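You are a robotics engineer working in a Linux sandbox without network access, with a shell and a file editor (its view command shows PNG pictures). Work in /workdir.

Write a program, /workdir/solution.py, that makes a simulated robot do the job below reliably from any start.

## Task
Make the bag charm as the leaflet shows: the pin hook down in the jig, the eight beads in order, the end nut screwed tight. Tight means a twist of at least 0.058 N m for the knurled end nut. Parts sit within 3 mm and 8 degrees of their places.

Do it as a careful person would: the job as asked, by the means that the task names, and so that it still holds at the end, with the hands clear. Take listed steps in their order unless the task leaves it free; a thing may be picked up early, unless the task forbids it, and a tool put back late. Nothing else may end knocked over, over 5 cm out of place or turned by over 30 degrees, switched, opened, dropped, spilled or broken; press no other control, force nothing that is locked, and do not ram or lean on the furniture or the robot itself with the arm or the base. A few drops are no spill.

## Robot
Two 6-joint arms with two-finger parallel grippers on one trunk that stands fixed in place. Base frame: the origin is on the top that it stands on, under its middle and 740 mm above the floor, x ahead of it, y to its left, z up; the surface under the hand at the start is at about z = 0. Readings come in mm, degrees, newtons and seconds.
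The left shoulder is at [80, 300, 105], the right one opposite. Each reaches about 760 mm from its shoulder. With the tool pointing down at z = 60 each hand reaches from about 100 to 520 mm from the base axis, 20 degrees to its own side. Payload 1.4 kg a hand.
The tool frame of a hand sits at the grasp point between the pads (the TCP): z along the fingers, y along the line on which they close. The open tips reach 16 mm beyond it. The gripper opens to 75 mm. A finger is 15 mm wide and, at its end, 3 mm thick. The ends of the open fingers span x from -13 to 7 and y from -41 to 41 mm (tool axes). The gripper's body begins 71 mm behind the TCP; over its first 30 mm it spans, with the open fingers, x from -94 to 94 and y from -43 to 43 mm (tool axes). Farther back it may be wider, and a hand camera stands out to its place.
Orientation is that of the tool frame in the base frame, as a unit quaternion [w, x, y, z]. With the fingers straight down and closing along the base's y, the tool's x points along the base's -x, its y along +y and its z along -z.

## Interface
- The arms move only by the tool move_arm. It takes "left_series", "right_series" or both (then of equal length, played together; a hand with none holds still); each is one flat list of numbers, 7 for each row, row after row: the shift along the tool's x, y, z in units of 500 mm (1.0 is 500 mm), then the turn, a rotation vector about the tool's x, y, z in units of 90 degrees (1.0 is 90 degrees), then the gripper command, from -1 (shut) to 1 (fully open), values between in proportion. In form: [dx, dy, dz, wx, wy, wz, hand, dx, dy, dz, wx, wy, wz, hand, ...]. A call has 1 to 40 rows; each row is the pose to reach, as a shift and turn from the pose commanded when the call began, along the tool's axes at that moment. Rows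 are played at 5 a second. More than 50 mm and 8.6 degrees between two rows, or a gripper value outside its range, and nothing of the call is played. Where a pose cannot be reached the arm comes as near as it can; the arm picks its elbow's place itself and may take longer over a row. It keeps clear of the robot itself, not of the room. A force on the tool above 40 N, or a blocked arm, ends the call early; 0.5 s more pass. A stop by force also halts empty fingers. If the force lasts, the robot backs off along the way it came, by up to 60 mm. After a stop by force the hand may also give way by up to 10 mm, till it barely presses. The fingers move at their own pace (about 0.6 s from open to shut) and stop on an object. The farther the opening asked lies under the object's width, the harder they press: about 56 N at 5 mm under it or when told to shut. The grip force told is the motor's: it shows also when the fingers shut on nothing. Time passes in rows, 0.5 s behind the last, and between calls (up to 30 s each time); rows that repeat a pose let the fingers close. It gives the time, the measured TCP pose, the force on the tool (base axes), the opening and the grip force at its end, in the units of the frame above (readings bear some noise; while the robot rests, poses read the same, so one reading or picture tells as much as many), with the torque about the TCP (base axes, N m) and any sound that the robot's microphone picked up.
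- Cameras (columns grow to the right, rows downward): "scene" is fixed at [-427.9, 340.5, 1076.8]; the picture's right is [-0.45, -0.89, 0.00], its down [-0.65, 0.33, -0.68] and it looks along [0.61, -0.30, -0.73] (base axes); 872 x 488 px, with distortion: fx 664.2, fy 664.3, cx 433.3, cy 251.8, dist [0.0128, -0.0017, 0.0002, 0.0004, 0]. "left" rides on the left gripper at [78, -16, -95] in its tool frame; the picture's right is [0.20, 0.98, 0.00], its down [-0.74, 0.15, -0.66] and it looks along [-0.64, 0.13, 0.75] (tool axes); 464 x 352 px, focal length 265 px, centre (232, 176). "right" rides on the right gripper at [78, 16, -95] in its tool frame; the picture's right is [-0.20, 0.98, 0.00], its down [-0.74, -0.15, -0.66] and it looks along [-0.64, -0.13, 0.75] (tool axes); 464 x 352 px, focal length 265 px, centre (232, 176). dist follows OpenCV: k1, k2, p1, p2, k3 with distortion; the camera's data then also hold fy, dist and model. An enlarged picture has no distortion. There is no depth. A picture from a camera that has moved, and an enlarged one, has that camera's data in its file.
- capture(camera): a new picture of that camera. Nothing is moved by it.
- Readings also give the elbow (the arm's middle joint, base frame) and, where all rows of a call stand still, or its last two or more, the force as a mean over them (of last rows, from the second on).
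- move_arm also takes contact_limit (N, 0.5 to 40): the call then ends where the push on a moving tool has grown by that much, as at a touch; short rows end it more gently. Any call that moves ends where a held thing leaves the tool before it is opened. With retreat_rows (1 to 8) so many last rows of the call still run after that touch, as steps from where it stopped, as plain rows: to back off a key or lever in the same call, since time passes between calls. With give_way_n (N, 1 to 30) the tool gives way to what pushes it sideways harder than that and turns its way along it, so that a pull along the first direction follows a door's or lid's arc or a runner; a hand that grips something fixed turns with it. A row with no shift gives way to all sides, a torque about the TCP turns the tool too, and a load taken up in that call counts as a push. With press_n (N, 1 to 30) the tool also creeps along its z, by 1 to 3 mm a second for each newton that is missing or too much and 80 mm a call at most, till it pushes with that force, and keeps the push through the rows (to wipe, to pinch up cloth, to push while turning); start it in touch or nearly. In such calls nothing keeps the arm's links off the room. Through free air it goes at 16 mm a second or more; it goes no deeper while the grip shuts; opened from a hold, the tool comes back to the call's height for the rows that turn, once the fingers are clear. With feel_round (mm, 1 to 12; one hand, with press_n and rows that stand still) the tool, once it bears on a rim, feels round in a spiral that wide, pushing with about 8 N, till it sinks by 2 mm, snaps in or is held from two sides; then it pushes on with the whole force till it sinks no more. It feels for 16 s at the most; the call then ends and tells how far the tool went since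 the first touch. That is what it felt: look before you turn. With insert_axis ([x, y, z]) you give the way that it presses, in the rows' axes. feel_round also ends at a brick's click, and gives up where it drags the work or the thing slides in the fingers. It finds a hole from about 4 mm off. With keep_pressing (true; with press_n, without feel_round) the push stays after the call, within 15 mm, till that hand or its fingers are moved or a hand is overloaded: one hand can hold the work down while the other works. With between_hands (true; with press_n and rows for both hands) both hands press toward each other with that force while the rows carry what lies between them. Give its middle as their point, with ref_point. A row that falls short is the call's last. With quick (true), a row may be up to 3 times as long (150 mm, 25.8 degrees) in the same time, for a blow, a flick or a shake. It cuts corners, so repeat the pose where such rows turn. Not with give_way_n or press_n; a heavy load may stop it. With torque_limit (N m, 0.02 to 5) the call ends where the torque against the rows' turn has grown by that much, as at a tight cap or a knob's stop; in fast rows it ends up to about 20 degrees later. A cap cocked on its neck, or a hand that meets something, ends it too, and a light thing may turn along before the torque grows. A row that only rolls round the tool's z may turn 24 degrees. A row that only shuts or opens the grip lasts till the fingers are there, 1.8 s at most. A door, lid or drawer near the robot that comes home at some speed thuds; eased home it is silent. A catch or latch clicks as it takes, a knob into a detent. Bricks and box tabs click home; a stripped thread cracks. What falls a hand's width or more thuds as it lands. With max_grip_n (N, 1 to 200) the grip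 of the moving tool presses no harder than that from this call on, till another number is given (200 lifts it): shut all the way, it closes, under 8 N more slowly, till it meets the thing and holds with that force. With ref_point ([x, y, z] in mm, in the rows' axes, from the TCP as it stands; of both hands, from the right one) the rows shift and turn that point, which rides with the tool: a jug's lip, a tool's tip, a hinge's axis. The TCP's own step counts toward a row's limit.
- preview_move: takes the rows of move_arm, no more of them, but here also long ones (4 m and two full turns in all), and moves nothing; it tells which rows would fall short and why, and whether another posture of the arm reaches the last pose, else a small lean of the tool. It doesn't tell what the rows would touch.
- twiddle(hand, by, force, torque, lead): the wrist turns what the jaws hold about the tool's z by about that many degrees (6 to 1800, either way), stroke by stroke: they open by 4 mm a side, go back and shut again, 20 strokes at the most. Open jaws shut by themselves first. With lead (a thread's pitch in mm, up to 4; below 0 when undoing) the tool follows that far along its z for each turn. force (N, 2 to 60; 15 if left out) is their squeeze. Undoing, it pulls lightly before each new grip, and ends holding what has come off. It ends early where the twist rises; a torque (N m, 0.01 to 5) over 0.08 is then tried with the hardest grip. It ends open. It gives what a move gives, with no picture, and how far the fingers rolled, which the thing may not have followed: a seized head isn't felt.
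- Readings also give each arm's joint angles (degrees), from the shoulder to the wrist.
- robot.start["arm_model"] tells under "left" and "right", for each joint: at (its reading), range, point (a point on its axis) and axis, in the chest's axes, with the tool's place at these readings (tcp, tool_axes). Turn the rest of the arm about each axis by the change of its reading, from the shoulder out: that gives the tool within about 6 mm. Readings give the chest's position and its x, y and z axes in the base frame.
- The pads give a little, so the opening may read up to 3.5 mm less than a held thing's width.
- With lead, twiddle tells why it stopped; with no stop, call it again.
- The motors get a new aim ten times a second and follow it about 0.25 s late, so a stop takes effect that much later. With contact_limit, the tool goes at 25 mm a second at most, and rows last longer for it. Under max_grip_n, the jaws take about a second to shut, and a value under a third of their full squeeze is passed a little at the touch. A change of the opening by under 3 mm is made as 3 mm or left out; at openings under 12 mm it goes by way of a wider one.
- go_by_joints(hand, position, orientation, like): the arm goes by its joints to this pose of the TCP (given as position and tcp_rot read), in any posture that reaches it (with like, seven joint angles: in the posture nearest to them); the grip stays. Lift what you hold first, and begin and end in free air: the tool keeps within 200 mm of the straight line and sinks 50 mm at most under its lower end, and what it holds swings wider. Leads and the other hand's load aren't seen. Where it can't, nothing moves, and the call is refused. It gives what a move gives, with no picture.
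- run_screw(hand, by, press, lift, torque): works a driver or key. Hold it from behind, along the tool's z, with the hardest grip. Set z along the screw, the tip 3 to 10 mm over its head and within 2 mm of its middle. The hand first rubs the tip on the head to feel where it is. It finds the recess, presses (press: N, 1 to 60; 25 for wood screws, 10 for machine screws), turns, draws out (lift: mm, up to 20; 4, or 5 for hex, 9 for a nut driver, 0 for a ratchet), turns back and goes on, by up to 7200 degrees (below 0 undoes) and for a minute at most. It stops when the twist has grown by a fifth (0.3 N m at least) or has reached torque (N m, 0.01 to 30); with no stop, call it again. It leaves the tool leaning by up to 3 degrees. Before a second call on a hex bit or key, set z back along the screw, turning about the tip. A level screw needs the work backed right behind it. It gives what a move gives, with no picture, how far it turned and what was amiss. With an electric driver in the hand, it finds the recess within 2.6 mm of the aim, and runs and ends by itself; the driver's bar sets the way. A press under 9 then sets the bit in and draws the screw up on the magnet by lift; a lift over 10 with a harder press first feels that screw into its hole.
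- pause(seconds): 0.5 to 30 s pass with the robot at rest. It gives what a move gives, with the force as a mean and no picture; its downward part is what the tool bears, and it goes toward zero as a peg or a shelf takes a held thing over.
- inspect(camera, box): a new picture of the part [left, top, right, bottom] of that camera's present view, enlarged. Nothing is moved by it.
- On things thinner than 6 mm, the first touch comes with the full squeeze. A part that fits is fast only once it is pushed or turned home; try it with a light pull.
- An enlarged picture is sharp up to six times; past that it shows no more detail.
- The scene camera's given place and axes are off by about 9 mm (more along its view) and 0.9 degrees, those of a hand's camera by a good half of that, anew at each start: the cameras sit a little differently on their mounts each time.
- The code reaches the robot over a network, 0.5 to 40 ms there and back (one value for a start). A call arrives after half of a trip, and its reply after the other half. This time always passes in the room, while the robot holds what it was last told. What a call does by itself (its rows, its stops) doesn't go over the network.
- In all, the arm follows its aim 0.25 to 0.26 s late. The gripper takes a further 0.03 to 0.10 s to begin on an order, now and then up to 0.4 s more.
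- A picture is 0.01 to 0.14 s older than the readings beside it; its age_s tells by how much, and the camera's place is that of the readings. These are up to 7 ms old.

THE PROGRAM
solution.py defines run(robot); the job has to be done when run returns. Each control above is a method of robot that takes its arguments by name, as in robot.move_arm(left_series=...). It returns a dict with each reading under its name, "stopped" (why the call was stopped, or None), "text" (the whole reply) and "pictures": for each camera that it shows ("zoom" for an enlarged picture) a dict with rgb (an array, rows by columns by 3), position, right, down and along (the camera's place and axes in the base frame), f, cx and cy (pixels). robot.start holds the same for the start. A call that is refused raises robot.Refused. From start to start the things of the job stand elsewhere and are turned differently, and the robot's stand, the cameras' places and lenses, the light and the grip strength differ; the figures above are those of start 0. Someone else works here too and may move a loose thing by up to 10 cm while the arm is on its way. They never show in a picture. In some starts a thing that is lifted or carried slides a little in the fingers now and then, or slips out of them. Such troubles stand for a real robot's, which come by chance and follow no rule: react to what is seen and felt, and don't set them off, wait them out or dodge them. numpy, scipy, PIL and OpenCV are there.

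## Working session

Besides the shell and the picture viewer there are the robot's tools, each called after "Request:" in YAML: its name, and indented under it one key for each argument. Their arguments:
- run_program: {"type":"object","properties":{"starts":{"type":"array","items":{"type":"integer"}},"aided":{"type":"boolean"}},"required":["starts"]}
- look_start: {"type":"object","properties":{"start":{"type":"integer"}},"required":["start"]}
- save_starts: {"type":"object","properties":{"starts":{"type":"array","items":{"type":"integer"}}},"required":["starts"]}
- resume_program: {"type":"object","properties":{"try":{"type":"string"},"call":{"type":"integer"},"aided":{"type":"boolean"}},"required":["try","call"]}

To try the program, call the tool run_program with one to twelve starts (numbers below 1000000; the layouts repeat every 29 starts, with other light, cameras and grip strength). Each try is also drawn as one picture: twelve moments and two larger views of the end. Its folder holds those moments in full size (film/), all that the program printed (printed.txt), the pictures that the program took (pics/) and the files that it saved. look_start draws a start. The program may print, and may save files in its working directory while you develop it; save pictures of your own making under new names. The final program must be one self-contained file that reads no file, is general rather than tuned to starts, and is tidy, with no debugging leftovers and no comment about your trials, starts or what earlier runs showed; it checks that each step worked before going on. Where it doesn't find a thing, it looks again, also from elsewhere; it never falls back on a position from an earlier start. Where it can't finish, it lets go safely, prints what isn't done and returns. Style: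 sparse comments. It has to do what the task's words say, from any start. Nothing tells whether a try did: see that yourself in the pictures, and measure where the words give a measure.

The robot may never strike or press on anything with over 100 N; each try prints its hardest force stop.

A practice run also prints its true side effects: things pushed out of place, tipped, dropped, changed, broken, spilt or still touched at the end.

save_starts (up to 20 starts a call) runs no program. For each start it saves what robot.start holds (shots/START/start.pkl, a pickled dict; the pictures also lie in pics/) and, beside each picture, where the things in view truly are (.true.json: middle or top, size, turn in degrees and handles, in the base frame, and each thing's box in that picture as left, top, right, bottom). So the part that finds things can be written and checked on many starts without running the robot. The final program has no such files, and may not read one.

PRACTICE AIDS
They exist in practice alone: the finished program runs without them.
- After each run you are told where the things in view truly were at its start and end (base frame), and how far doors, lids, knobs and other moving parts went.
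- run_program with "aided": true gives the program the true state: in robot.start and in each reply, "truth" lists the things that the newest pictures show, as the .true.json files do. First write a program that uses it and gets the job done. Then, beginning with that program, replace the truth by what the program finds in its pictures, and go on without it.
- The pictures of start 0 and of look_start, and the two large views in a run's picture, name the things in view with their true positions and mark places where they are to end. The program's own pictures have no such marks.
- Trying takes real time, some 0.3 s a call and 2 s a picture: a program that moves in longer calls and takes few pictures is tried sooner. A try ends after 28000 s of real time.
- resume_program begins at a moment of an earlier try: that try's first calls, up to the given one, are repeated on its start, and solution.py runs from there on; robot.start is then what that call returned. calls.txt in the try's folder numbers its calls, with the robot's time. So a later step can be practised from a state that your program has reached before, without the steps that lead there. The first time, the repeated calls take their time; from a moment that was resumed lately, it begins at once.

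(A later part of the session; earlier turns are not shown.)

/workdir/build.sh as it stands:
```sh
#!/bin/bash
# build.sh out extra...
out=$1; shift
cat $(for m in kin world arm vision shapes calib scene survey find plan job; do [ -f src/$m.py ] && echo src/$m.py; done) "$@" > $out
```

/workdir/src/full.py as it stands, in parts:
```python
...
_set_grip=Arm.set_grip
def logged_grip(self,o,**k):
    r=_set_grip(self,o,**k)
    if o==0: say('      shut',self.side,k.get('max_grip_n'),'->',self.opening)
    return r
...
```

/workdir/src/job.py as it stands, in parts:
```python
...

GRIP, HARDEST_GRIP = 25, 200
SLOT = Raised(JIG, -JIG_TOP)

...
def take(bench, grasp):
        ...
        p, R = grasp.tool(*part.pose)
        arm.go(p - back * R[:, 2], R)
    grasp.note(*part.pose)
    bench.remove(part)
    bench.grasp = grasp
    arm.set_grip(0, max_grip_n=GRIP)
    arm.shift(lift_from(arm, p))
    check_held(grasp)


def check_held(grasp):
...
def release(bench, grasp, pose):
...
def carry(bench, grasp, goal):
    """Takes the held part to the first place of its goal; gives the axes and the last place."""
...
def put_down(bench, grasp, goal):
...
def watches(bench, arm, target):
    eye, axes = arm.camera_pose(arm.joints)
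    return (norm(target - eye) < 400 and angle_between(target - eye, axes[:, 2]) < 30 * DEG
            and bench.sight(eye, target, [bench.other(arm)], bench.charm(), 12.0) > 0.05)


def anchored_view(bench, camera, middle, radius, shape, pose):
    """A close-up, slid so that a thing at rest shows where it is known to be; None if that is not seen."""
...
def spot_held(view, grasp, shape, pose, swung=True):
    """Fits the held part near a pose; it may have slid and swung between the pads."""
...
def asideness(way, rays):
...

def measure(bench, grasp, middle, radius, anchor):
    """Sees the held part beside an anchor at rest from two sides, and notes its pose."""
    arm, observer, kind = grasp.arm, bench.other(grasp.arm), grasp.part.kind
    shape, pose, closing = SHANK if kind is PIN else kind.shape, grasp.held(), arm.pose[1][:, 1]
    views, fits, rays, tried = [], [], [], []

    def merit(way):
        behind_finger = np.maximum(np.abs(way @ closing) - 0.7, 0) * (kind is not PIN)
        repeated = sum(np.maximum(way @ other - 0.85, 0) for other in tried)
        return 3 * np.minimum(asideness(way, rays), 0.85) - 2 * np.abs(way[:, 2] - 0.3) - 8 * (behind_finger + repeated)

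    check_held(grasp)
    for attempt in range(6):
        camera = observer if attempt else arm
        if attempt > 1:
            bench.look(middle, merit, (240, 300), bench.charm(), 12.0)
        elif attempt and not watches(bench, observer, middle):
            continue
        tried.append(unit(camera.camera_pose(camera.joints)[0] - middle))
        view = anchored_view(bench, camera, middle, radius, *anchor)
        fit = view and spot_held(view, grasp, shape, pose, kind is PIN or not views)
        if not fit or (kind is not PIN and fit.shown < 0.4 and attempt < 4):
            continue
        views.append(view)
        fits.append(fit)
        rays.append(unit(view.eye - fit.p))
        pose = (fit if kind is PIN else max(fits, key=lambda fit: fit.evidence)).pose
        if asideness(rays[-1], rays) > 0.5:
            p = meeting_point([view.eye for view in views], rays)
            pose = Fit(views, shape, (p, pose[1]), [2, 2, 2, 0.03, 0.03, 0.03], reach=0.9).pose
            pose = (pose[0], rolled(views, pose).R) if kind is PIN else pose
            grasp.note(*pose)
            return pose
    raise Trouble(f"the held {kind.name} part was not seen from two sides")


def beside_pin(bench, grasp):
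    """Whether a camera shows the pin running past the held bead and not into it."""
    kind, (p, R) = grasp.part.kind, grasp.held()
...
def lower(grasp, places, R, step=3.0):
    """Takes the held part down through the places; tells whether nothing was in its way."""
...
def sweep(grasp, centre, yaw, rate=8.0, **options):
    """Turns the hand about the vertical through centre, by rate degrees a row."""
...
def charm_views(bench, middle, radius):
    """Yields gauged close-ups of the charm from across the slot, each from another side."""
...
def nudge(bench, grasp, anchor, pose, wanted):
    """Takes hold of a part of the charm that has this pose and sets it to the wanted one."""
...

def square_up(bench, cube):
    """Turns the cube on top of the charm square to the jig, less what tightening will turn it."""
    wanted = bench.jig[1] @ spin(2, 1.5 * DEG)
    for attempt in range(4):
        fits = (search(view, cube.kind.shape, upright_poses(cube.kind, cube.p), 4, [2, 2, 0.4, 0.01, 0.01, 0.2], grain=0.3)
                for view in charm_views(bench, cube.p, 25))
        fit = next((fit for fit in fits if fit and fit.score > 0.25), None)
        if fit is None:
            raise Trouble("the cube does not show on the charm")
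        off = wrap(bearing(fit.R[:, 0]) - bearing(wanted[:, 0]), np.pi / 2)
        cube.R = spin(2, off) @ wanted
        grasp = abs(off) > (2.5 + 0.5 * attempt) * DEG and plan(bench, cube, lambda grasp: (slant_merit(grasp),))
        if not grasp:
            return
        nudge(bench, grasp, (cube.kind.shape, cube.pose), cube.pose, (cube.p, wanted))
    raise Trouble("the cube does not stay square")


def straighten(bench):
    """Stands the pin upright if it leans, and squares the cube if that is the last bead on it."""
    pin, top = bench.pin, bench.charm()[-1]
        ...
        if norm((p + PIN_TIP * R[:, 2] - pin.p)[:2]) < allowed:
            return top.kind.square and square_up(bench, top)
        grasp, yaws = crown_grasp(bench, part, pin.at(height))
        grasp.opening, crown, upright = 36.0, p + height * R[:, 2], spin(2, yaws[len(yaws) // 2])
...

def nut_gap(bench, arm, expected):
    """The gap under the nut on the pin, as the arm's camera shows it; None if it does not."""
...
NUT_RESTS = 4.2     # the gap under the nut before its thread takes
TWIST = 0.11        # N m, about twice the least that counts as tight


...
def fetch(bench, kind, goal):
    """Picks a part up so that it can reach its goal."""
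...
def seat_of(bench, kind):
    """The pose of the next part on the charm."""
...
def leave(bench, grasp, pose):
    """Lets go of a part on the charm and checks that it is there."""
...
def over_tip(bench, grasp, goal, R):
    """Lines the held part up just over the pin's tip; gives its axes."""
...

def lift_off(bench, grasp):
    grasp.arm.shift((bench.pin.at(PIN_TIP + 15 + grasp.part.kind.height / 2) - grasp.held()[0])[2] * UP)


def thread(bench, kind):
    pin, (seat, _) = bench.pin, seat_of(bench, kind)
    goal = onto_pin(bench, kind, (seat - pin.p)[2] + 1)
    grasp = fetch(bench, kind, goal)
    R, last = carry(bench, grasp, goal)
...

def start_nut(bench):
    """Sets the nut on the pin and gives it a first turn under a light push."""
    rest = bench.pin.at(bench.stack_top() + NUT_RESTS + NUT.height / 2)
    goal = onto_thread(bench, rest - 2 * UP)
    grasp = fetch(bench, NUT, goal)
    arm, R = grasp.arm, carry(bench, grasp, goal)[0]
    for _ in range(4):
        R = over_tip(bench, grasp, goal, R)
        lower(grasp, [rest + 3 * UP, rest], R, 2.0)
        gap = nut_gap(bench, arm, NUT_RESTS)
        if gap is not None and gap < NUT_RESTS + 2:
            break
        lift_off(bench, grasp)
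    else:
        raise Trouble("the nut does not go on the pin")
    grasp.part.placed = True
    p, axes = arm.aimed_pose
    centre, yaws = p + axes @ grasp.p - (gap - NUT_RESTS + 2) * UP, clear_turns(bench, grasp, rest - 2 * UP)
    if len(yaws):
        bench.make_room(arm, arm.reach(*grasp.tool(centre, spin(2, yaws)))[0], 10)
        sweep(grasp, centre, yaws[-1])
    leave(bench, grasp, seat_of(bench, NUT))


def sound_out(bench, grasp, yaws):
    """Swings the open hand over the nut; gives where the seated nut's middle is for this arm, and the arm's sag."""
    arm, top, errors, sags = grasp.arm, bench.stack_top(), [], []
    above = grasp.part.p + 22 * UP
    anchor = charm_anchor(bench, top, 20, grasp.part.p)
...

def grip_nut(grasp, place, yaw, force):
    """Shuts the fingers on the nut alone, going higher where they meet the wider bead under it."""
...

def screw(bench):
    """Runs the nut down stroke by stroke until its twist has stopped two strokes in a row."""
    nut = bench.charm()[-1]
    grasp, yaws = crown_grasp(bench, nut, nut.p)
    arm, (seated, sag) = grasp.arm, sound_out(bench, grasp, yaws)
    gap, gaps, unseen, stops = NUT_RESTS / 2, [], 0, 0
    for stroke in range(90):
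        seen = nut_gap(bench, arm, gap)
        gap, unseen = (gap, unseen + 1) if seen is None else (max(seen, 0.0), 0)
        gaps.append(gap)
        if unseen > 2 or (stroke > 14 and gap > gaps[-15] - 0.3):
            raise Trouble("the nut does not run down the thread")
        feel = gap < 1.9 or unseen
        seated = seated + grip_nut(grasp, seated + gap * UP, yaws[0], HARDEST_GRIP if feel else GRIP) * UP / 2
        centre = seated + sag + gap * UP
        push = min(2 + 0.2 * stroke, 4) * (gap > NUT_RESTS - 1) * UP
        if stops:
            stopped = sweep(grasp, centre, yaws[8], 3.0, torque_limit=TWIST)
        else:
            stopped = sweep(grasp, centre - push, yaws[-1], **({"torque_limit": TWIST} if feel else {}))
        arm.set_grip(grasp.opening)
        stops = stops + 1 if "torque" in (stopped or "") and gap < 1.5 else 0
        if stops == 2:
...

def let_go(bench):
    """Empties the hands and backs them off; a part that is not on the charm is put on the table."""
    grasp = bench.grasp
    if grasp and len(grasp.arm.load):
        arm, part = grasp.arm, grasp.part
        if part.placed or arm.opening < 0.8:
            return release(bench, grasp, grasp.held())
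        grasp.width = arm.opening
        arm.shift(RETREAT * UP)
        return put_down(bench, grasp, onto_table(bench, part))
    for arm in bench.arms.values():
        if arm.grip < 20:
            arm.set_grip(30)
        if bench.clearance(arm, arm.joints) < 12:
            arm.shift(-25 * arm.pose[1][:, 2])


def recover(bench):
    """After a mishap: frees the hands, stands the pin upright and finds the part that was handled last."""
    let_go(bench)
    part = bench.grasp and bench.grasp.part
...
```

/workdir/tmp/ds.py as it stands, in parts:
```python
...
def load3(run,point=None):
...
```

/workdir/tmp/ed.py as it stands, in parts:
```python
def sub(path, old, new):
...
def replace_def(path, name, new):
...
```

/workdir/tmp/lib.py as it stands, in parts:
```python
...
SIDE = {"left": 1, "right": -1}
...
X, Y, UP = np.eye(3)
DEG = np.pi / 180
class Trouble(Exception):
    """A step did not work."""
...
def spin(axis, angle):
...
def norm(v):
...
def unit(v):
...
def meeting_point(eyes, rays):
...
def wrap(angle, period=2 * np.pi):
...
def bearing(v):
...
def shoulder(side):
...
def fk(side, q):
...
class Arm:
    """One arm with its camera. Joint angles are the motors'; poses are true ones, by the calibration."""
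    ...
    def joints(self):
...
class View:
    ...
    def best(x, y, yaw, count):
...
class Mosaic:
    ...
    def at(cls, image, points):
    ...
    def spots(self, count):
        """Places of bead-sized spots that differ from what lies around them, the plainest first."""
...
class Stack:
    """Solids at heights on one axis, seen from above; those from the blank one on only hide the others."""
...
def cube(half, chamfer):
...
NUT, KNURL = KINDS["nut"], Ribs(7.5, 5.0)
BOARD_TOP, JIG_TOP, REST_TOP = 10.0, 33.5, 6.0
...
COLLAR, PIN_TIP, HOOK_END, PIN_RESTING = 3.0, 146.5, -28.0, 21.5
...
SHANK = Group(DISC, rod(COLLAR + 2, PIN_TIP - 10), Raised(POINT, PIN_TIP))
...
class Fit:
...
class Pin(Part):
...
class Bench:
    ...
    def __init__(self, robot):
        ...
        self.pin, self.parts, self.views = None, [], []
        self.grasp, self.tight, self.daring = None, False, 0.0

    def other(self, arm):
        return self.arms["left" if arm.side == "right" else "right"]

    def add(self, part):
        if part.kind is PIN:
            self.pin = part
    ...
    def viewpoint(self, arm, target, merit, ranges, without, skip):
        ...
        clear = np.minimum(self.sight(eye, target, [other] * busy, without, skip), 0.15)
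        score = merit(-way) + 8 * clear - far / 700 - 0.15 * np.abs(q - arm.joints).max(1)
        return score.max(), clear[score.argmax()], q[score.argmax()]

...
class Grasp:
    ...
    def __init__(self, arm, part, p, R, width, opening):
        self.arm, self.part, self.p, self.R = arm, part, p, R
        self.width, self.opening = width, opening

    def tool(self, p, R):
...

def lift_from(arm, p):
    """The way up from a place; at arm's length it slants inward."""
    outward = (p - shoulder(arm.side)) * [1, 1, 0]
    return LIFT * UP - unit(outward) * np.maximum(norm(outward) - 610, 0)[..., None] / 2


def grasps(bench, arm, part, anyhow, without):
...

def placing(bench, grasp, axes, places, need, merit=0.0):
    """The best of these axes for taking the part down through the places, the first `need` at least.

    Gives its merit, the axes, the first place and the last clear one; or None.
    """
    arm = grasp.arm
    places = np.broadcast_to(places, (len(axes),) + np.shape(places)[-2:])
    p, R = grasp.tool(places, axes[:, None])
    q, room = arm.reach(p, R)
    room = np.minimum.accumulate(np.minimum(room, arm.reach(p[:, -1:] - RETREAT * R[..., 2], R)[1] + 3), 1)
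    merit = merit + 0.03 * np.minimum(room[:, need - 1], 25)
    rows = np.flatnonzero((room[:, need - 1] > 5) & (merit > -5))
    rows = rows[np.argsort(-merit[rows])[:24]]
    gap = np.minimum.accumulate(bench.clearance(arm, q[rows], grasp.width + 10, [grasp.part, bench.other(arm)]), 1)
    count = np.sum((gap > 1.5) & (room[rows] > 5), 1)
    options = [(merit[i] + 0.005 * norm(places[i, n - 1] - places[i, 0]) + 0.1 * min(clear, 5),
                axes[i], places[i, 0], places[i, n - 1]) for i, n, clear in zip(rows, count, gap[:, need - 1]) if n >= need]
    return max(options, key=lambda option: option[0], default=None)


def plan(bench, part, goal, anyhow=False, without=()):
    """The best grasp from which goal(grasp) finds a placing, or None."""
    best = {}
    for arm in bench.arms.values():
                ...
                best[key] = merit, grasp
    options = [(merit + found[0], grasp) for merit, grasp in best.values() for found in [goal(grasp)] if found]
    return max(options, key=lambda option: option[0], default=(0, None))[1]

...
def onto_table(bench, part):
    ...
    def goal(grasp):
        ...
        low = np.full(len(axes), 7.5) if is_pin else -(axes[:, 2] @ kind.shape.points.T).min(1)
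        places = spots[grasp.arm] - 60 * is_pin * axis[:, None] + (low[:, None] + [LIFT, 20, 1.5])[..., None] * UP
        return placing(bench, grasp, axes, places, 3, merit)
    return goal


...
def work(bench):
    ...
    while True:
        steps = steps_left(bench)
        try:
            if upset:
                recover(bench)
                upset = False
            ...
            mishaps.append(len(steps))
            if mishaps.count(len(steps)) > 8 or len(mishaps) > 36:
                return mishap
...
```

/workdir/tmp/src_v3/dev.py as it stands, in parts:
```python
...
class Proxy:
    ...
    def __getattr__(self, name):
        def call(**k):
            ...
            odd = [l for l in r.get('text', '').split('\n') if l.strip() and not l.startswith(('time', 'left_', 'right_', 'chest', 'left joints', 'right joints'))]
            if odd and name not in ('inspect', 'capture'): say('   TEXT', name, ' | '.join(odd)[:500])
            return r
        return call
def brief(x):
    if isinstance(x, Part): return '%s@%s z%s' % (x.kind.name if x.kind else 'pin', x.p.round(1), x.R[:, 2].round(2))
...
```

```bash
cd /workdir; cat > tmp/e51.py <<'E'
from ed import *
replace_def('plan', 'lift_from', '''
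def lift_from(arm, p):
    """The way up from a place; at arm's length it slants inward, beside the arm's foot outward."""
    outward = (p - shoulder(arm.side)) * [1, 1, 0]
    return LIFT * UP + unit(outward) * np.interp(norm(outward), [70, 130, 610, 810], [20, 0, 0, -100])[..., None]
''')
replace_def('plan', 'placing', '''
def placing(bench, grasp, axes, places, need, merit=0.0):
    """The best of these axes for taking the part down through the places, the first `need` at least.

    Gives its merit, the axes, the first place and the last clear one; or None.
    A part that is already held gets by with less room.
    """
    arm = grasp.arm
    least_room, least_gap = (1.5, -0.5) if len(arm.load) else (5, 1.5)
    places = np.broadcast_to(places, (len(axes),) + np.shape(places)[-2:])
    p, R = grasp.tool(places, axes[:, None])
    q, room = arm.reach(p, R)
    room = np.minimum.accumulate(np.minimum(room, arm.reach(p[:, -1:] - RETREAT * R[..., 2], R)[1] + 3), 1)
    merit = merit + 0.03 * np.minimum(room[:, need - 1], 25) + 0.2 * np.minimum(room[:, need - 1] - 5, 0)
    rows = np.flatnonzero((room[:, need - 1] > least_room) & (merit > -5))
    rows = rows[np.argsort(-merit[rows])[:24]]
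    gap = np.minimum.accumulate(bench.clearance(arm, q[rows], grasp.width + 10, [grasp.part, bench.other(arm)]), 1)
    count = np.maximum(np.sum((gap > 1.5) & (room[rows] > 5), 1), need)
    options = [(merit[i] + 0.005 * norm(places[i, n - 1] - places[i, 0]) + 0.1 * min(clear, 5),
                axes[i], places[i, 0], places[i, n - 1])
               for i, n, clear in zip(rows, count, gap[:, need - 1]) if clear > least_gap]
    return max(options, key=lambda option: option[0], default=None)
''')
sub('plan', '''        places = spots[grasp.arm] - 60 * is_pin * axis[:, None] + (low[:, None] + [LIFT, 20, 1.5])[..., None] * UP
        return placing(bench, grasp, axes, places, 3, merit)
    return goal
''', '''        places = spots[grasp.arm] - 60 * is_pin * axis[:, None] + (low[:, None] + [LIFT, 20, 6, 3.5, 1.5])[..., None] * UP
        found = placing(bench, grasp, axes, places, 5, merit)
        return placing(bench, grasp, axes, places, 3, merit) if found is None and len(grasp.arm.load) else found
    return goal


def back_home(grasp):
    """The goal of a part that goes back with the hand to where that took it."""
    p, R = grasp.home
    place = p + R @ grasp.p
    return 0.0, R @ grasp.R, place + lift_from(grasp.arm, p), place + UP
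''')
sub('plan', '''        self.width, self.opening = width, opening
''', '''        self.width, self.opening, self.home = width, opening, None
''')
sub('job', 'GRIP, HARDEST_GRIP = 25, 200\n', 'GRIP = 25\n')
sub('job', '''        arm.go(p - back * R[:, 2], R)
    grasp.note(*part.pose)
''', '''        try:
            arm.go(p - back * R[:, 2], R)
        except Trouble:
            if not bench.daring or norm(arm.pose[0] - p + back * R[:, 2]) > 5.5:
                raise
    grasp.note(*part.pose)
    grasp.home = arm.pose
''')
sub('job', 'return (norm(target - eye) < 400 and', 'return (norm(target - eye) < 460 and')
replace_def('job', 'measure', '''
def measure(bench, grasp, middle, radius, anchor):
    """Sees the held part beside an anchor at rest in two views that agree, and notes its pose."""
    arm, observer, kind = grasp.arm, bench.other(grasp.arm), grasp.part.kind
    shape, pose, closing = SHANK if kind is PIN else kind.shape, grasp.held(), arm.pose[1][:, 1]
    sights, tried = [], []

    def merit(way):
        aside = asideness(way, [ray for _, _, ray in sights[:1]])
        behind_finger = np.maximum(np.abs(way @ closing) - 0.7, 0) * (kind is not PIN)
        repeated = sum(np.maximum(way @ other - 0.85, 0) for other in tried)
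        return 3 * np.minimum(aside, 0.85) - 2 * np.abs(way[:, 2] - 0.3) - 8 * (behind_finger + repeated)

    check_held(grasp)
    for attempt in range(7):
        camera = observer if attempt else arm
        if attempt > 1:
            bench.look(middle, merit, (240, 300, 370, 440), bench.charm(), 12.0)
        elif attempt and not watches(bench, observer, middle):
            continue
        tried.append(unit(camera.camera_pose(camera.joints)[0] - middle))
        view = anchored_view(bench, camera, middle, radius, *anchor)
        fit = view and spot_held(view, grasp, shape, pose, kind is PIN or not sights)
        if not fit or (kind is not PIN and fit.shown < 0.4 and attempt < 4):
            continue
        ray = unit(view.eye - fit.p)
        sights.append((view, fit, ray))
        pose = (fit if kind is PIN else max((fit for _, fit, _ in sights), key=lambda fit: fit.evidence)).pose
        for other_view, other_fit, other_ray in sights[:-1]:
            skew = abs((fit.p - other_fit.p) @ unit(np.cross(ray, other_ray)))
            if asideness(ray, [other_ray]) > 0.5 and skew < (3.0 if kind is PIN else 1.5):
                views, p = [other_view, view], meeting_point([other_view.eye, view.eye], [other_ray, ray])
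                pose = Fit(views, shape, (p, pose[1]), [2, 2, 2, 0.03, 0.03, 0.03], reach=0.9).pose
                pose = (pose[0], rolled(views, pose).R) if kind is PIN else pose
                grasp.note(*pose)
                return pose
    raise Trouble(f"the held {kind.name} part was not seen from two sides")
''')
replace_def('job', 'square_up', '''
def square_up(bench, cube):
    """Turns the cube on the charm square to the jig, less what tightening will turn it."""
    wanted, allowed = (bench.jig[1], 4.0) if bench.tight else (bench.jig[1] @ spin(2, 2.5 * DEG), 2.5)
    shape = Stack([(part.kind.shape, (part.p - cube.p)[2]) for part in bench.charm() if part.p[2] >= cube.p[2]], 1)
    for attempt in range(4):
        fits = (search(view, shape, upright_poses(cube.kind, cube.p), 4, [2, 2, 0.4, 0.01, 0.01, 0.2], grain=0.3)
                for view in charm_views(bench, cube.p, 25))
        fit = next((fit for fit in fits if fit and fit.score > 0.25), None)
        if fit is None:
            raise Trouble("the cube does not show on the charm")
        off = wrap(bearing(fit.R[:, 0]) - bearing(wanted[:, 0]), np.pi / 2)
        cube.R = spin(2, off) @ wanted
        grasp = abs(off) > (allowed + 0.5 * attempt) * DEG and plan(bench, cube, lambda grasp: (slant_merit(grasp),))
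        if not grasp:
            return
        nudge(bench, grasp, (shape, cube.pose), cube.pose, (cube.p, wanted))
    raise Trouble("the cube does not stay square")
''')
sub('job', '"""Stands the pin upright if it leans, and squares the cube if that is the last bead on it."""', '"""Stands the pin upright if it leans, and squares the cube on it."""')
sub('job', '''            return top.kind.square and square_up(bench, top)
''', '''            cube = next((part for part in bench.charm() if part.kind.square), None)
            return cube and square_up(bench, cube)
''')
sub('job', '''TWIST = 0.11        # N m, about twice the least that counts as tight
''', '''PITCH = 0.5
NUT_GRIP = 32       # N; at this squeeze the pads slip on the nut at well over twice the twist that counts as tight
''')
replace_def('job', 'lift_off', '''
def lift_off(bench, grasp):
    """Raises a part that is held at the jig until it is clear of the slot or the pin."""
    kind, p = grasp.part.kind, grasp.held()[0]
    clear = JIG_TOP + (8 - HOOK_END if kind is PIN else PIN_TIP + 15 + kind.height / 2)
    if norm((p - bench.jig[0])[:2]) < 30 and p[2] < clear:
        grasp.arm.shift((clear - p[2]) * UP)
''')
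replace_def('job', 'start_nut', '''
def start_nut(bench):
    """Sets the nut on the pin and gives it a first turn under a light push."""
    rest = bench.pin.at(bench.stack_top() + NUT_RESTS + NUT.height / 2)
    goal = onto_thread(bench, rest - 2 * UP)
    grasp = fetch(bench, NUT, goal)
    arm, R = grasp.arm, carry(bench, grasp, goal)[0]
    for _ in range(4):
        R = over_tip(bench, grasp, goal, R)
        lower(grasp, [rest + 3 * UP, rest], R, 2.0)
        grasp.part.placed = True    # the thread may have caught, and lifting the nut would then pull the pin out
        gaps = (nut_gap(bench, camera, NUT_RESTS) for camera in (arm, bench.other(arm))
                if camera is arm or watches(bench, camera, rest))
        gap = next((gap for gap in gaps if gap is not None), NUT_RESTS)
        if gap < NUT_RESTS + 3:
            break
        grasp.part.placed = False
        lift_off(bench, grasp)
    else:
        raise Trouble("the nut does not go on the pin")
    p, axes = arm.aimed_pose
    centre, yaws = p + axes @ grasp.p - (gap - NUT_RESTS + 2) * UP, clear_turns(bench, grasp, rest - 2 * UP)
    if len(yaws):
        bench.make_room(arm, arm.reach(*grasp.tool(centre, spin(2, yaws)))[0], 10)
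        sweep(grasp, centre, yaws[-1])
    leave(bench, grasp, seat_of(bench, NUT))
    straighten(bench)
''')
replace_def('job', 'grip_nut', '''
def grip_nut(grasp, place, yaw):
    """Shuts the fingers on the nut alone, going higher where they meet the wider bead under it."""
    for rise in (0, 2, 4):
        grasp.bring(place + rise * UP, spin(2, yaw), step=6.0, tolerance=1.2, tries=2)
        grasp.arm.set_grip(0, max_grip_n=NUT_GRIP)
        if NUT.width - 4 < grasp.arm.opening < NUT.width + 0.5:
            return rise
        grasp.arm.set_grip(grasp.opening)
    raise Trouble("the fingers do not shut on the nut")


def has_stalled(gaps, stride, turns):
    """Whether the nut has all but stopped sinking over so many turns; gaps has one entry, or None, for each stroke."""
    count = int(turns / stride) + 2
    seen = [(number, gap) for number, gap in enumerate(gaps[-count:]) if gap is not None]
    return len(gaps) >= count and len(seen) >= 0.8 * count and np.polyfit(*zip(*seen), 1)[0] > -0.3 * PITCH * stride
''')
replace_def('job', 'screw', '''
def screw(bench):
    """Runs the nut down stroke by stroke until it sits on the beads and the pads slip on it."""
    nut = bench.charm()[-1]
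    grasp, yaws = crown_grasp(bench, nut, nut.p)
    arm, (seated, sag) = grasp.arm, sound_out(bench, grasp, yaws)
    gap, gaps, stride = NUT_RESTS / 2, [], (yaws[0] - yaws[-1]) / (2 * np.pi)
    for stroke in range(int(18 / stride)):
        gaps.append(nut_gap(bench, arm, gap))
        gap = gap if gaps[-1] is None else max(gaps[-1], 0.0)
        if gap < 1.3 and has_stalled(gaps, stride, 1.6):
            bench.tight, nut.p = True, bench.pin.at(bench.stack_top() + NUT.height / 2)
            return arm.shift(RETREAT * UP)
        if gaps[-4:] == [None] * 4 or has_stalled(gaps, stride, 5):
            break
        seated = seated + grip_nut(grasp, seated + gap * UP, yaws[0]) * UP / 2
        centre = seated + sag + gap * UP
        sweep(grasp, centre - min(2 + 0.2 * stroke, 4) * (gap > NUT_RESTS - 1) * UP, yaws[-1])
        arm.set_grip(grasp.opening)
        sweep(grasp, centre, yaws[0])
    raise Trouble("the nut does not run down the thread")
''')
replace_def('job', 'let_go', '''
def let_go(bench):
    """Empties the hands and backs them off; a part that is not on the charm is put down."""
    grasp = bench.grasp
    if grasp and len(grasp.arm.load):
        arm, part = grasp.arm, grasp.part
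        if part.placed or arm.opening < 0.8:
            return release(bench, grasp, grasp.held())
        grasp.width = arm.opening
        lift_off(bench, grasp)
        staging = onto_table(bench, part)
        grasp.falters += 1
        homeward = grasp.falters > 1 or part.kind is PIN or staging(grasp) is None
        return put_down(bench, grasp, back_home if homeward and grasp.falters != 3 else staging)
    for arm in bench.arms.values():
        if arm.grip < 20:
            arm.set_grip(30)
        if bench.clearance(arm, arm.joints) < 12:
            arm.shift(-25 * arm.pose[1][:, 2])
''')
sub('plan', 'self.width, self.opening, self.home = width, opening, None', 'self.width, self.opening = width, opening\n        self.home, self.falters = None, 0')
E
PYTHONPATH=tmp python tmp/e51.py; grep -n "def sweep" -A8 src/job.py; grep -n '"limit"' -B3 -A4 src/arm.py
```

```text
199:def sweep(grasp, centre, yaw, rate=8.0, **options):
200-    """Turns the hand about the vertical through centre, by rate degrees a row."""
201-    start = bearing((grasp.arm.aimed_pose[1] @ grasp.R)[:, 0])
202-    angle = wrap(yaw - start)
203-    yaws = start + np.linspace(0, angle, int(abs(angle) / (rate * DEG)) + 2)
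204-    return grasp.arm.play(grasp.arm.reach(*grasp.tool(centre, spin(2, yaws)))[0], **options)
205-
206-
207-# --------------------------------------------------------------- the charm
103-            self.reading = self.robot.move_arm(**{self.side + "_series": rows.ravel().tolist()}, **options)
104-            self.aim, self.grip = (points[part][-1], axes[part][-1]), grips[part][-1]
105-            why = self.reading["stopped"]
106:            if why and "limit" in "".join(options) and self.opening > 1:
107-                self.aim = self.read_pose()
108-                return why
109-            if why or (self.strayed(2.5) and any("out of reach" in key for key in self.reading)):
110-                self.aim = self.read_pose()
```

```bash
cd /workdir; cat > tmp/e52.py <<'E'
from ed import *
sub('job', '''        staging = onto_table(bench, part)
        grasp.falters += 1
        homeward = grasp.falters > 1 or part.kind is PIN or staging(grasp) is None
        return put_down(bench, grasp, back_home if homeward and grasp.falters != 3 else staging)
''', '''        first, second = [onto_table(bench, part), back_home][::-1 if part.kind is PIN else 1]
        try:
            return put_down(bench, grasp, first)
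        except Trouble:
            check_held(grasp)
            return put_down(bench, grasp, second)
''')
sub('plan', 'self.width, self.opening = width, opening\n        self.home, self.falters = None, 0', 'self.width, self.opening, self.home = width, opening, None')
sub('full', '''    r=_set_grip(self,o,**k)
''', '''    tw=lambda: self.reading[self.side+'_torque'][2]
    before=tw(); r=_set_grip(self,o,**k)
    if sys._getframe(1).f_code.co_name=='screw': say('      TWIST %.2f -> %.2f'%(before,tw()),' '.join('%s%.0f'%(t['name'][0],t['yaw']) for t in TRUTH if t['name'].split()[0] in('charm','purple','knurled')))
''')
sub('dev', '''            if odd and name not in ('inspect', 'capture'): say('   TEXT', name, ' | '.join(odd)[:500])
''', '''            if odd and name not in ('inspect', 'capture'):
                say('   TEXT', name, ' | '.join(odd)[:500])
                if 'reach' in r['text'] or 'leant' in r['text']: say('     AT', [(s, r[s + '_position'], r[s + '_tcp_rot']) for s in SIDE])
''')
E
PYTHONPATH=tmp python tmp/e52.py; export OMP_NUM_THREADS=1 OPENBLAS_NUM_THREADS=1; ./build.sh tmp/lib.py; cd tmp; cat > t47.py <<'E'
import ds,re,glob,sys,json
from lib import *
np.set_printoptions(precision=1,suppress=True,linewidth=200)
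def setq(arm,q):
    p,R=fk(arm.side,q); x,y,z,w=Rotation.from_matrix(R).as_quat(); arm.reading=dict(arm.reading); arm.reading[arm.side+'_position']=p; arm.reading[arm.side+'_tcp_rot']=[w,x,y,z]; arm.aim=(p,R)
def fake(self,joints,grips=None,**k):
    print(self.side,'rows',len(joints),'to',joints[-1]/DEG,'min leeway %.0f'%leeway(self,joints,b.other(self)).min()); setq(self,joints[-1])
Arm.play=fake
b,V=ds.load3('025_5','thread8')
part=[p for p in b.parts if p.kind.name=='gold' and not p.placed][0]
arm=b.look(part.p,slanting([]),without=[part]); print(arm.side,unit(arm.camera_pose(arm.joints)[0]-part.p))
st=onto_table(b,part)
for d in (0,8,15,22):
    b.daring=d; g=plan(b,part,st,anyhow=True); print(d,g and (g.arm.side,g.p,g.R[:,2],g.tool(*part.pose)[1][:,2]))
b,V=ds.load3('025_3','thread4')
for a,q,o in V[245].hands: setq(a,q)
R=b.arms['right']; R.load=np.array([[0,0,10,15.]]); L=b.arms['left']; mid=b.pin.at(PIN_TIP+4)
for rng in ((240,300),(240,300,370,440),(170,200)):
    s,c,q=b.viewpoint(L,mid,lambda w:-2*np.abs(w[:,2]-.3),rng,b.charm(),12.); print(rng,s,c,q is not None and (unit(L.camera_pose(q)[0]-mid),norm(L.camera_pose(q)[0]-mid)))
print(R.joints/DEG,L.joints/DEG,R.pose[1][:,2])
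E
python t47.py
```

```text
left rows 20 to [59.5  7.9 81.4 63.8 -2.7  2.4] min leeway 67
right rows 7 to [81.3 30.8 65.  66.1 -3.6 -7.1] min leeway 19
right [-0.1 -0.8  0.6]
0 None
8 None
15 ('left', array([-1.5,  0. , 14.8]), array([ 0.6,  0. , -0.8]), array([-0.6,  0. , -0.8]))
22 ('left', array([-1.5,  0. , 14. ]), array([ 0.6,  0. , -0.8]), array([-0.6,  0.1, -0.8]))
(240, 300) -inf -1 False
(240, 300, 370, 440) -inf -1 False
(170, 200) -inf -1 False
[ 79.6  11.4 119.1 -40.8  50.8   0.6] [ 55.8 -18.8 104.9  83.2  -0.7  -1.8] [ 0.9  0.5 -0. ]
```

```bash
cd /workdir; cat > tmp/e53.py <<'E'
from ed import *
sub('scene', '''        self.grasp, self.tight, self.daring = None, False, 0.0
''', '''        self.grasp, self.tight, self.daring = None, False, 0.0
        self.setbacks, self.rng = 0, np.random.default_rng(0)

    def whim(self, count=None):
        """Noise on merits that grows with the setbacks in a step, so that it is not tried the same way again."""
        return self.rng.normal(0, 0.08 * min(max(self.setbacks - 1, 0), 4), count)
''')
sub('scene', "- 0.15 * np.abs(q - arm.joints).max(1)\n", "- 0.15 * np.abs(q - arm.joints).max(1) + self.whim(len(q))\n")
sub('plan', "+ 0.2 * np.minimum(room[:, need - 1] - 5, 0)\n", "+ 0.2 * np.minimum(room[:, need - 1] - 5, 0)\n    merit += bench.whim(len(merit))\n")
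sub('plan', "    options = [(merit + found[0], grasp) for merit, grasp in best.values() for found in [goal(grasp)] if found]\n",
 "    leaning = {arm: 3 * bench.whim() for arm in bench.arms.values()}\n    options = [(merit + found[0] + leaning[grasp.arm], grasp)\n               for merit, grasp in best.values() for found in [goal(grasp)] if found]\n")
sub('job', '''        steps = steps_left(bench)
        try:
''', '''        steps = steps_left(bench)
        bench.setbacks = mishaps.count(len(steps))
        try:
''')
sub('job', "if mishaps.count(len(steps)) > 8 or len(mishaps) > 36:", "if bench.setbacks >= 9 or len(mishaps) > 40:")
E
PYTHONPATH=tmp python tmp/e53.py; export OMP_NUM_THREADS=1 OPENBLAS_NUM_THREADS=1; ./build.sh tmp/lib.py; ./build.sh solution.py src/dev.py src/full.py; python -m pyflakes solution.py 2>&1 | head; cd tmp; timeout 500 python t23.py 0 3 11 15 2>&1 | cut -c1-250 | tail -20; rm -rf src_v4; cp -r ../src src_v4
```

```text
python3.13: No module named pyflakes
0 30/53s daring 0 | pin STAGE r t-0/17 z34 o16 -> (array([0.5 , 0.87, 0.  ]), array([ 229.39, -444.94,    9.  ])) | then r t-35/-0 z43 o16 | go r t30/0 z14 o16 d50 | te l t35/0 z11 o16 d38 | wh r t30/0 z11 o16 d20 | or l t35/0 z11 o16 d2 | wh r t30/0
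3 7/24s pi r t-35/-3 z40 o16 d0 | go l t30/0 z14 o16 d50 | te l t35/0 z11 o16 d38 | wh l t-30/0 z11 o16 d2 | or l t35/0 z11 o16 d2 | pu l t30/0 z11 o16 d2 | te l t35/0 z11 o16 d2 | go l t18/10 z15 o5 d2 | nu l t25/0 z11 o16 d2
11 19/35s daring 0 | pin STAGE l t20/-23 z46 o16 -> (array([-0., -1.,  0.]), array([259.39, 267.02,   9.  ])) | then l t-25/-0 z41 o16 | go r t30/0 z14 o16 d50 | te r t35/0 z11 o16 d38 | wh r t40/0 z11 o16 d14 | daring 0 | orange STAGE l t46/-23 z15 
15 5/16s pi r t-30/-3 z68 o16 d0 | go l t30/0 z14 o16 d50 | te l t35/0 z11 o16 d38 | wh l t35/0 z11 o16 d20 | wh r t40/0 z11 o16 d2 | pu l t30/0 z11 o16 d2 | te l t35/0 z11 o16 d2 | go l t30/0 z14 o16 d2 | daring 0 | nut STAGE r t5/0 z11 o16 -> (arra
```

Request:
run_program:
  starts: [0,3,5,11,15,19]
  aided: true

```text
start 0: the program ran to its end; ended at 1132 s after 899 calls; force stops 0; side effects: none; picture: runs/026_start0/film.png
truly, at the start (base frame, mm): charm pin middle [513.0, -126.0, 22.0], turned 42.0 degrees; gold disc bead middle [297.0, 64.0, 5.0], turned 33.0 degrees; teal barrel bead middle [367.0, -44.0, 10.0], turned 24.0 degrees; white round bead middle [341.0, 99.0, 9.0], turned -124.0 degrees; large orange bead middle [261.0, 36.0, 12.0], turned 29.0 degrees; white round bead middle [153.0, -82.0, 9.0], turned 107.0 degrees; purple cube bead middle [248.0, 176.0, 9.0], turned -154.0 degrees; teal barrel bead middle [287.0, -13.0, 10.0], turned 165.0 degrees; gold disc bead middle [379.0, -306.0, 5.0], turned 104.0 degrees; knurled end nut middle [142.0, -144.0, 8.0], turned 174.0 degrees; leaflet middle [399.0, 274.0, 133.0], turned -52.0 degrees; bead board middle [385.0, -166.0, 8.0], turned -45.0 degrees; pink round bead middle [407.0, -145.0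, 19.0], turned -45.0 degrees; pin rest middle [516.0, -128.0, 13.0], turned -48.0 degrees; sealed bead jar middle [276.0, 544.0, 40.0], turned -36.0 degrees; green cube bead middle [99.0, 163.0, 19.0], turned -45.0 degrees
truly, at the end (base frame, mm): charm pin middle [234.0, -50.0, 93.0], turned 137.0 degrees; gold disc bead middle [233.0, -50.0, 41.0], turned -14.0 degrees; teal barrel bead middle [233.0, -49.0, 152.0], turned -14.0 degrees; white round bead middle [233.0, -50.0, 75.0], turned -66.0 degrees; large orange bead middle [234.0, -49.0, 95.0], turned 44.0 degrees; white round bead middle [234.0, -49.0, 116.0], turned 58.0 degrees; purple cube bead middle [233.0, -49.0, 133.0], turned -137.0 degrees; teal barrel bead middle [233.0, -49.0, 56.0], turned -144.0 degrees; gold disc bead middle [234.0, -49.0, 166.0], turned 157.0 degrees; knurled end nut middle [234.0, -49.0, 178.0], turned -29.0 degrees; sealed bead jar middle [276.0, 544.0, 40.0], turned -36.0 degrees; sealed bead jar middle [226.0, 622.0, 40.0], turned -45.0 degrees; leaflet middle [399.0, 274.0, 133.0], turned -52.0 degrees; green cube bead middle [99.0, 163.0, 19.0], turned -45.0 degrees; bead board middle [117.0, 103.0, 8.0], turned -45.0 degrees; black barrel bead middle [95.0, 81.0, 20.0], turned -45.0 degrees
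The charm is made.

start 3: the program ran to its end; ended at 1049 s after 831 calls; force stops 0; side effects: none; picture: runs/026_start3/film.png
truly, at the start (base frame, mm): charm pin middle [407.0, -92.0, 22.0], turned 0.0 degrees; gold disc bead middle [171.0, 127.0, 5.0], turned -6.0 degrees; teal barrel bead middle [300.0, -158.0, 10.0], turned 82.0 degrees; large orange bead middle [165.0, -11.0, 12.0], turned -17.0 degrees; white round bead middle [175.0, 266.0, 9.0], turned 80.0 degrees; purple cube bead middle [349.0, 214.0, 9.0], turned 98.0 degrees; teal barrel bead middle [416.0, 350.0, 10.0], turned 17.0 degrees; gold disc bead middle [295.0, 86.0, 6.0], turned -107.0 degrees; knurled end nut middle [190.0, -144.0, 8.0], turned 164.0 degrees; green cube bead middle [335.0, 395.0, 19.0], turned -90.0 degrees; bead board middle [305.0, 340.0, 8.0], turned -90.0 degrees; pin rest middle [408.0, -95.0, 13.0], turned -90.0 degrees; leaflet middle [653.0, 258.0, 133.0], turned -105.0 degrees; pink round bead middle [335.0, -40.0, 19.0], turned -90.0 degrees; bead board middle [305.0, -40.0, 8.0], turned -90.0 degrees; cord spool middle [720.0, -410.0, 20.0], turned -90.0 degrees
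truly, at the end (base frame, mm): gold disc bead middle [279.0, 150.0, 42.0], turned 81.0 degrees; teal barrel bead middle [280.0, 150.0, 56.0], turned 46.0 degrees; white round bead middle [280.0, 150.0, 116.0], turned -124.0 degrees; large orange bead middle [280.0, 149.0, 95.0], turned 71.0 degrees; white round bead middle [280.0, 150.0, 75.0], turned -100.0 degrees; purple cube bead middle [280.0, 150.0, 133.0], turned -180.0 degrees; teal barrel bead middle [280.0, 150.0, 152.0], turned 46.0 degrees; gold disc bead middle [280.0, 150.0, 166.0], turned -132.0 degrees; knurled end nut middle [280.0, 150.0, 178.0], turned 123.0 degrees; bead board middle [305.0, 340.0, 8.0], turned -90.0 degrees
The charm is made.

start 5: the program ran to its end; ended at 1124 s after 923 calls; force stops 0; side effects: none; picture: runs/026_start5/film.png
truly, at the start (base frame, mm): charm pin middle [430.0, -129.0, 22.0], turned 5.0 degrees; gold disc bead middle [126.0, 272.0, 5.0], turned 5.0 degrees; teal barrel bead middle [142.0, 105.0, 10.0], turned 15.0 degrees; white round bead middle [99.0, -86.0, 9.0], turned 12.0 degrees; large orange bead middle [354.0, 90.0, 12.0], turned 102.0 degrees; white round bead middle [441.0, 193.0, 9.0], turned -86.0 degrees; purple cube bead middle [126.0, 206.0, 9.0], turned 173.0 degrees; teal barrel bead middle [416.0, 369.0, 8.0], turned -160.0 degrees; gold disc bead middle [466.0, 84.0, 5.0], turned -43.0 degrees; knurled end nut middle [182.0, 62.0, 8.0], turned 160.0 degrees; bead board middle [331.0, 329.0, 8.0], turned -89.0 degrees; green cube bead middle [360.0, 384.0, 19.0], turned -89.0 degrees; black barrel bead middle [301.0, 329.0, 20.0], turned -89.0 degrees; pin rest middle [431.0, -132.0, 13.0], turned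 -85.0 degrees; pink round bead middle [335.0, -90.0, 19.0], turned -90.0 degrees; bead board middle [305.0, -90.0, 8.0], turned -90.0 degrees
truly, at the end (base frame, mm): charm pin middle [280.0, 100.0, 93.0], turned 91.0 degrees; gold disc bead middle [126.0, 272.0, 5.0], turned 5.0 degrees; teal barrel bead middle [280.0, 100.0, 56.0], turned 98.0 degrees; white round bead middle [280.0, 101.0, 116.0], turned 127.0 degrees; large orange bead middle [280.0, 101.0, 95.0], turned 126.0 degrees; white round bead middle [280.0, 100.0, 75.0], turned -171.0 degrees; purple cube bead middle [280.0, 100.0, 133.0], turned -88.0 degrees; teal barrel bead middle [280.0, 100.0, 152.0], turned 95.0 degrees; gold disc bead middle [280.0, 99.0, 41.0], turned -108.0 degrees; knurled end nut middle [182.0, 62.0, 8.0], turned 160.0 degrees; black barrel bead middle [301.0, 329.0, 20.0], turned -89.0 degrees; green cube bead middle [360.0, 384.0, 19.0], turned -89.0 degrees; bead board middle [331.0, 329.0, 8.0], turned -89.0 degrees; bead board middle [305.0, -90.0, 8.0], turned -90.0 degrees
Not done: the gold bead, setting the nut on, screwing the nut tight (the gold part cannot be reached).

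start 11: the program ran to its end; ended at 1215 s after 898 calls; force stops 0; side effects: none; picture: runs/026_start11/film.png
truly, at the start (base frame, mm): charm pin middle [546.0, 113.0, 22.0], turned 79.0 degrees; gold disc bead middle [269.0, 100.0, 5.0], turned 39.0 degrees; teal barrel bead middle [312.0, -113.0, 10.0], turned -106.0 degrees; white round bead middle [6.0, -94.0, 9.0], turned -153.0 degrees; large orange bead middle [692.0, 38.0, 12.0], turned 165.0 degrees; white round bead middle [695.0, -63.0, 9.0], turned 175.0 degrees; purple cube bead middle [338.0, 91.0, 9.0], turned -41.0 degrees; teal barrel bead middle [407.0, 94.0, 10.0], turned 12.0 degrees; gold disc bead middle [286.0, -14.0, 7.0], turned 142.0 degrees; knurled end nut middle [437.0, -85.0, 8.0], turned -79.0 degrees; leaflet middle [439.0, 336.0, 133.0], turned -16.0 degrees; pin rest middle [550.0, 112.0, 13.0], turned -11.0 degrees; pink round bead middle [540.0, 35.0, 19.0], turned 0.0 degrees; bead board middle [540.0, 5.0, 8.0], turned 0.0 degrees; bead board middle [160.0, 5.0, 8.0], turned 0.0 degrees; black barrel bead middle [160.0, -25.0, 20.0], turned 0.0 degrees
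truly, at the end (base frame, mm): charm pin middle [350.0, -20.0, 93.0], turned 2.0 degrees; gold disc bead middle [350.0, -20.0, 41.0], turned 14.0 degrees; teal barrel bead middle [349.0, -20.0, 152.0], turned -45.0 degrees; white round bead middle [350.0, -20.0, 75.0], turned -155.0 degrees; large orange bead middle [350.0, -20.0, 95.0], turned 136.0 degrees; white round bead middle [350.0, -21.0, 116.0], turned -158.0 degrees; purple cube bead middle [349.0, -20.0, 133.0], turned -2.0 degrees; teal barrel bead middle [350.0, -20.0, 56.0], turned -33.0 degrees; gold disc bead middle [349.0, -20.0, 166.0], turned -30.0 degrees; knurled end nut middle [350.0, -20.0, 178.0], turned -99.0 degrees; leaflet middle [439.0, 336.0, 133.0], turned -16.0 degrees; sealed bead jar middle [-40.0, 430.0, 40.0], turned 9.0 degrees; sealed bead jar middle [-130.0, 450.0, 40.0], turned 0.0 degrees; green cube bead middle [105.0, 35.0, 19.0], turned 0.0 degrees; bead board middle [160.0, 5.0, 8.0], turned 0.0 degrees; black barrel bead middle [160.0, -25.0, 20.0], turned 0.0 degrees
The charm is made.

start 15: the program ran to its end; ended at 681 s after 606 calls; force stops 0; side effects: none; picture: runs/026_start15/film.png
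truly, at the start (base frame, mm): charm pin middle [453.0, 4.0, 22.0], turned 3.0 degrees; gold disc bead middle [439.0, 362.0, 5.0], turned -137.0 degrees; teal barrel bead middle [339.0, 196.0, 10.0], turned -154.0 degrees; white round bead middle [401.0, 223.0, 9.0], turned -136.0 degrees; white round bead middle [136.0, 205.0, 9.0], turned -152.0 degrees; purple cube bead middle [486.0, 241.0, 9.0], turned -97.0 degrees; teal barrel bead middle [183.0, 152.0, 10.0], turned -109.0 degrees; gold disc bead middle [467.0, 123.0, 5.0], turned -52.0 degrees; knurled end nut middle [163.0, -93.0, 7.0], turned 138.0 degrees; bead board middle [305.0, 340.0, 8.0], turned -90.0 degrees; green cube bead middle [335.0, 395.0, 19.0], turned -90.0 degrees; black barrel bead middle [275.0, 340.0, 20.0], turned -90.0 degrees; leaflet middle [648.0, 218.0, 133.0], turned -89.0 degrees; pink round bead middle [282.0, -40.0, 19.0], turned -111.0 degrees; pin rest middle [454.0, 1.0, 13.0], turned -87.0 degrees; bead board middle [254.0, -30.0, 8.0], turned -111.0 degrees
truly, at the end (base frame, mm): charm pin middle [280.0, 150.0, 93.0], turned 88.0 degrees; gold disc bead middle [279.0, 150.0, 166.0], turned 106.0 degrees; teal barrel bead middle [279.0, 150.0, 152.0], turned -102.0 degrees; white round bead middle [279.0, 150.0, 75.0], turned -78.0 degrees; large orange bead middle [280.0, 150.0, 95.0], turned 161.0 degrees; white round bead middle [280.0, 150.0, 116.0], turned 127.0 degrees; purple cube bead middle [279.0, 150.0, 133.0], turned -88.0 degrees; teal barrel bead middle [280.0, 150.0, 56.0], turned -42.0 degrees; gold disc bead middle [280.0, 150.0, 41.0], turned -4.0 degrees; knurled end nut middle [280.0, 150.0, 182.0], turned -138.0 degrees; black barrel bead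 middle [275.0, 340.0, 20.0], turned -90.0 degrees; bead board middle [305.0, 340.0, 8.0], turned -90.0 degrees; pink round bead middle [282.0, -40.0, 19.0], turned -111.0 degrees; bead board middle [254.0, -30.0, 8.0], turned -111.0 degrees; green cube bead middle [335.0, 395.0, 19.0], turned -90.0 degrees; pin rest middle [454.0, 1.0, 13.0], turned -87.0 degrees
A hand could not be drawn back: a pose is out of reach
A hand could not be drawn back: a pose is out of reach
A hand could not be drawn back: no clear way for the arm
Not done: screwing the nut tight (a pose is out of reach).

start 19: the program ran to its end; ended at 1070 s after 863 calls; force stops 0; side effects: none; picture: runs/026_start19/film.png
truly, at the start (base frame, mm): charm pin middle [458.0, -8.0, 22.0], turned -26.0 degrees; gold disc bead middle [417.0, 142.0, 5.0], turned -83.0 degrees; teal barrel bead middle [345.0, 132.0, 10.0], turned 42.0 degrees; white round bead middle [272.0, 424.0, 9.0], turned -66.0 degrees; large orange bead middle [172.0, 82.0, 12.0], turned 92.0 degrees; white round bead middle [224.0, 68.0, 9.0], turned -126.0 degrees; purple cube bead middle [218.0, 212.0, 9.0], turned 168.0 degrees; teal barrel bead middle [350.0, 72.0, 10.0], turned 52.0 degrees; gold disc bead middle [93.0, -177.0, 5.0], turned 106.0 degrees; knurled end nut middle [191.0, -4.0, 8.0], turned 94.0 degrees; green cube bead middle [353.0, 319.0, 19.0], turned -117.0 degrees; bead board middle [301.0, 284.0, 8.0], turned -117.0 degrees; black barrel bead middle [275.0, 298.0, 20.0], turned -117.0 degrees; pink round bead middle [335.0, -90.0, 19.0], turned -90.0 degrees; bead board middle [305.0, -90.0, 8.0], turned -90.0 degrees; leaflet middle [650.0, 139.0, 133.0], turned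 -94.0 degrees
truly, at the end (base frame, mm): white round bead middle [280.0, 100.0, 116.0], turned 151.0 degrees; large orange bead middle [280.0, 100.0, 95.0], turned 168.0 degrees; white round bead middle [280.0, 100.0, 75.0], turned -166.0 degrees; purple cube bead middle [280.0, 100.0, 133.0], turned 179.0 degrees; teal barrel bead middle [280.0, 100.0, 152.0], turned 118.0 degrees; gold disc bead middle [280.0, 100.0, 166.0], turned -164.0 degrees; knurled end nut middle [280.0, 100.0, 178.0], turned 156.0 degrees; black barrel bead middle [275.0, 298.0, 20.0], turned -117.0 degrees; bead board middle [301.0, 284.0, 8.0], turned -117.0 degrees; green cube bead middle [353.0, 319.0, 19.0], turned -117.0 degrees; bead board middle [305.0, -90.0, 8.0], turned -90.0 degrees
The charm is made.
```

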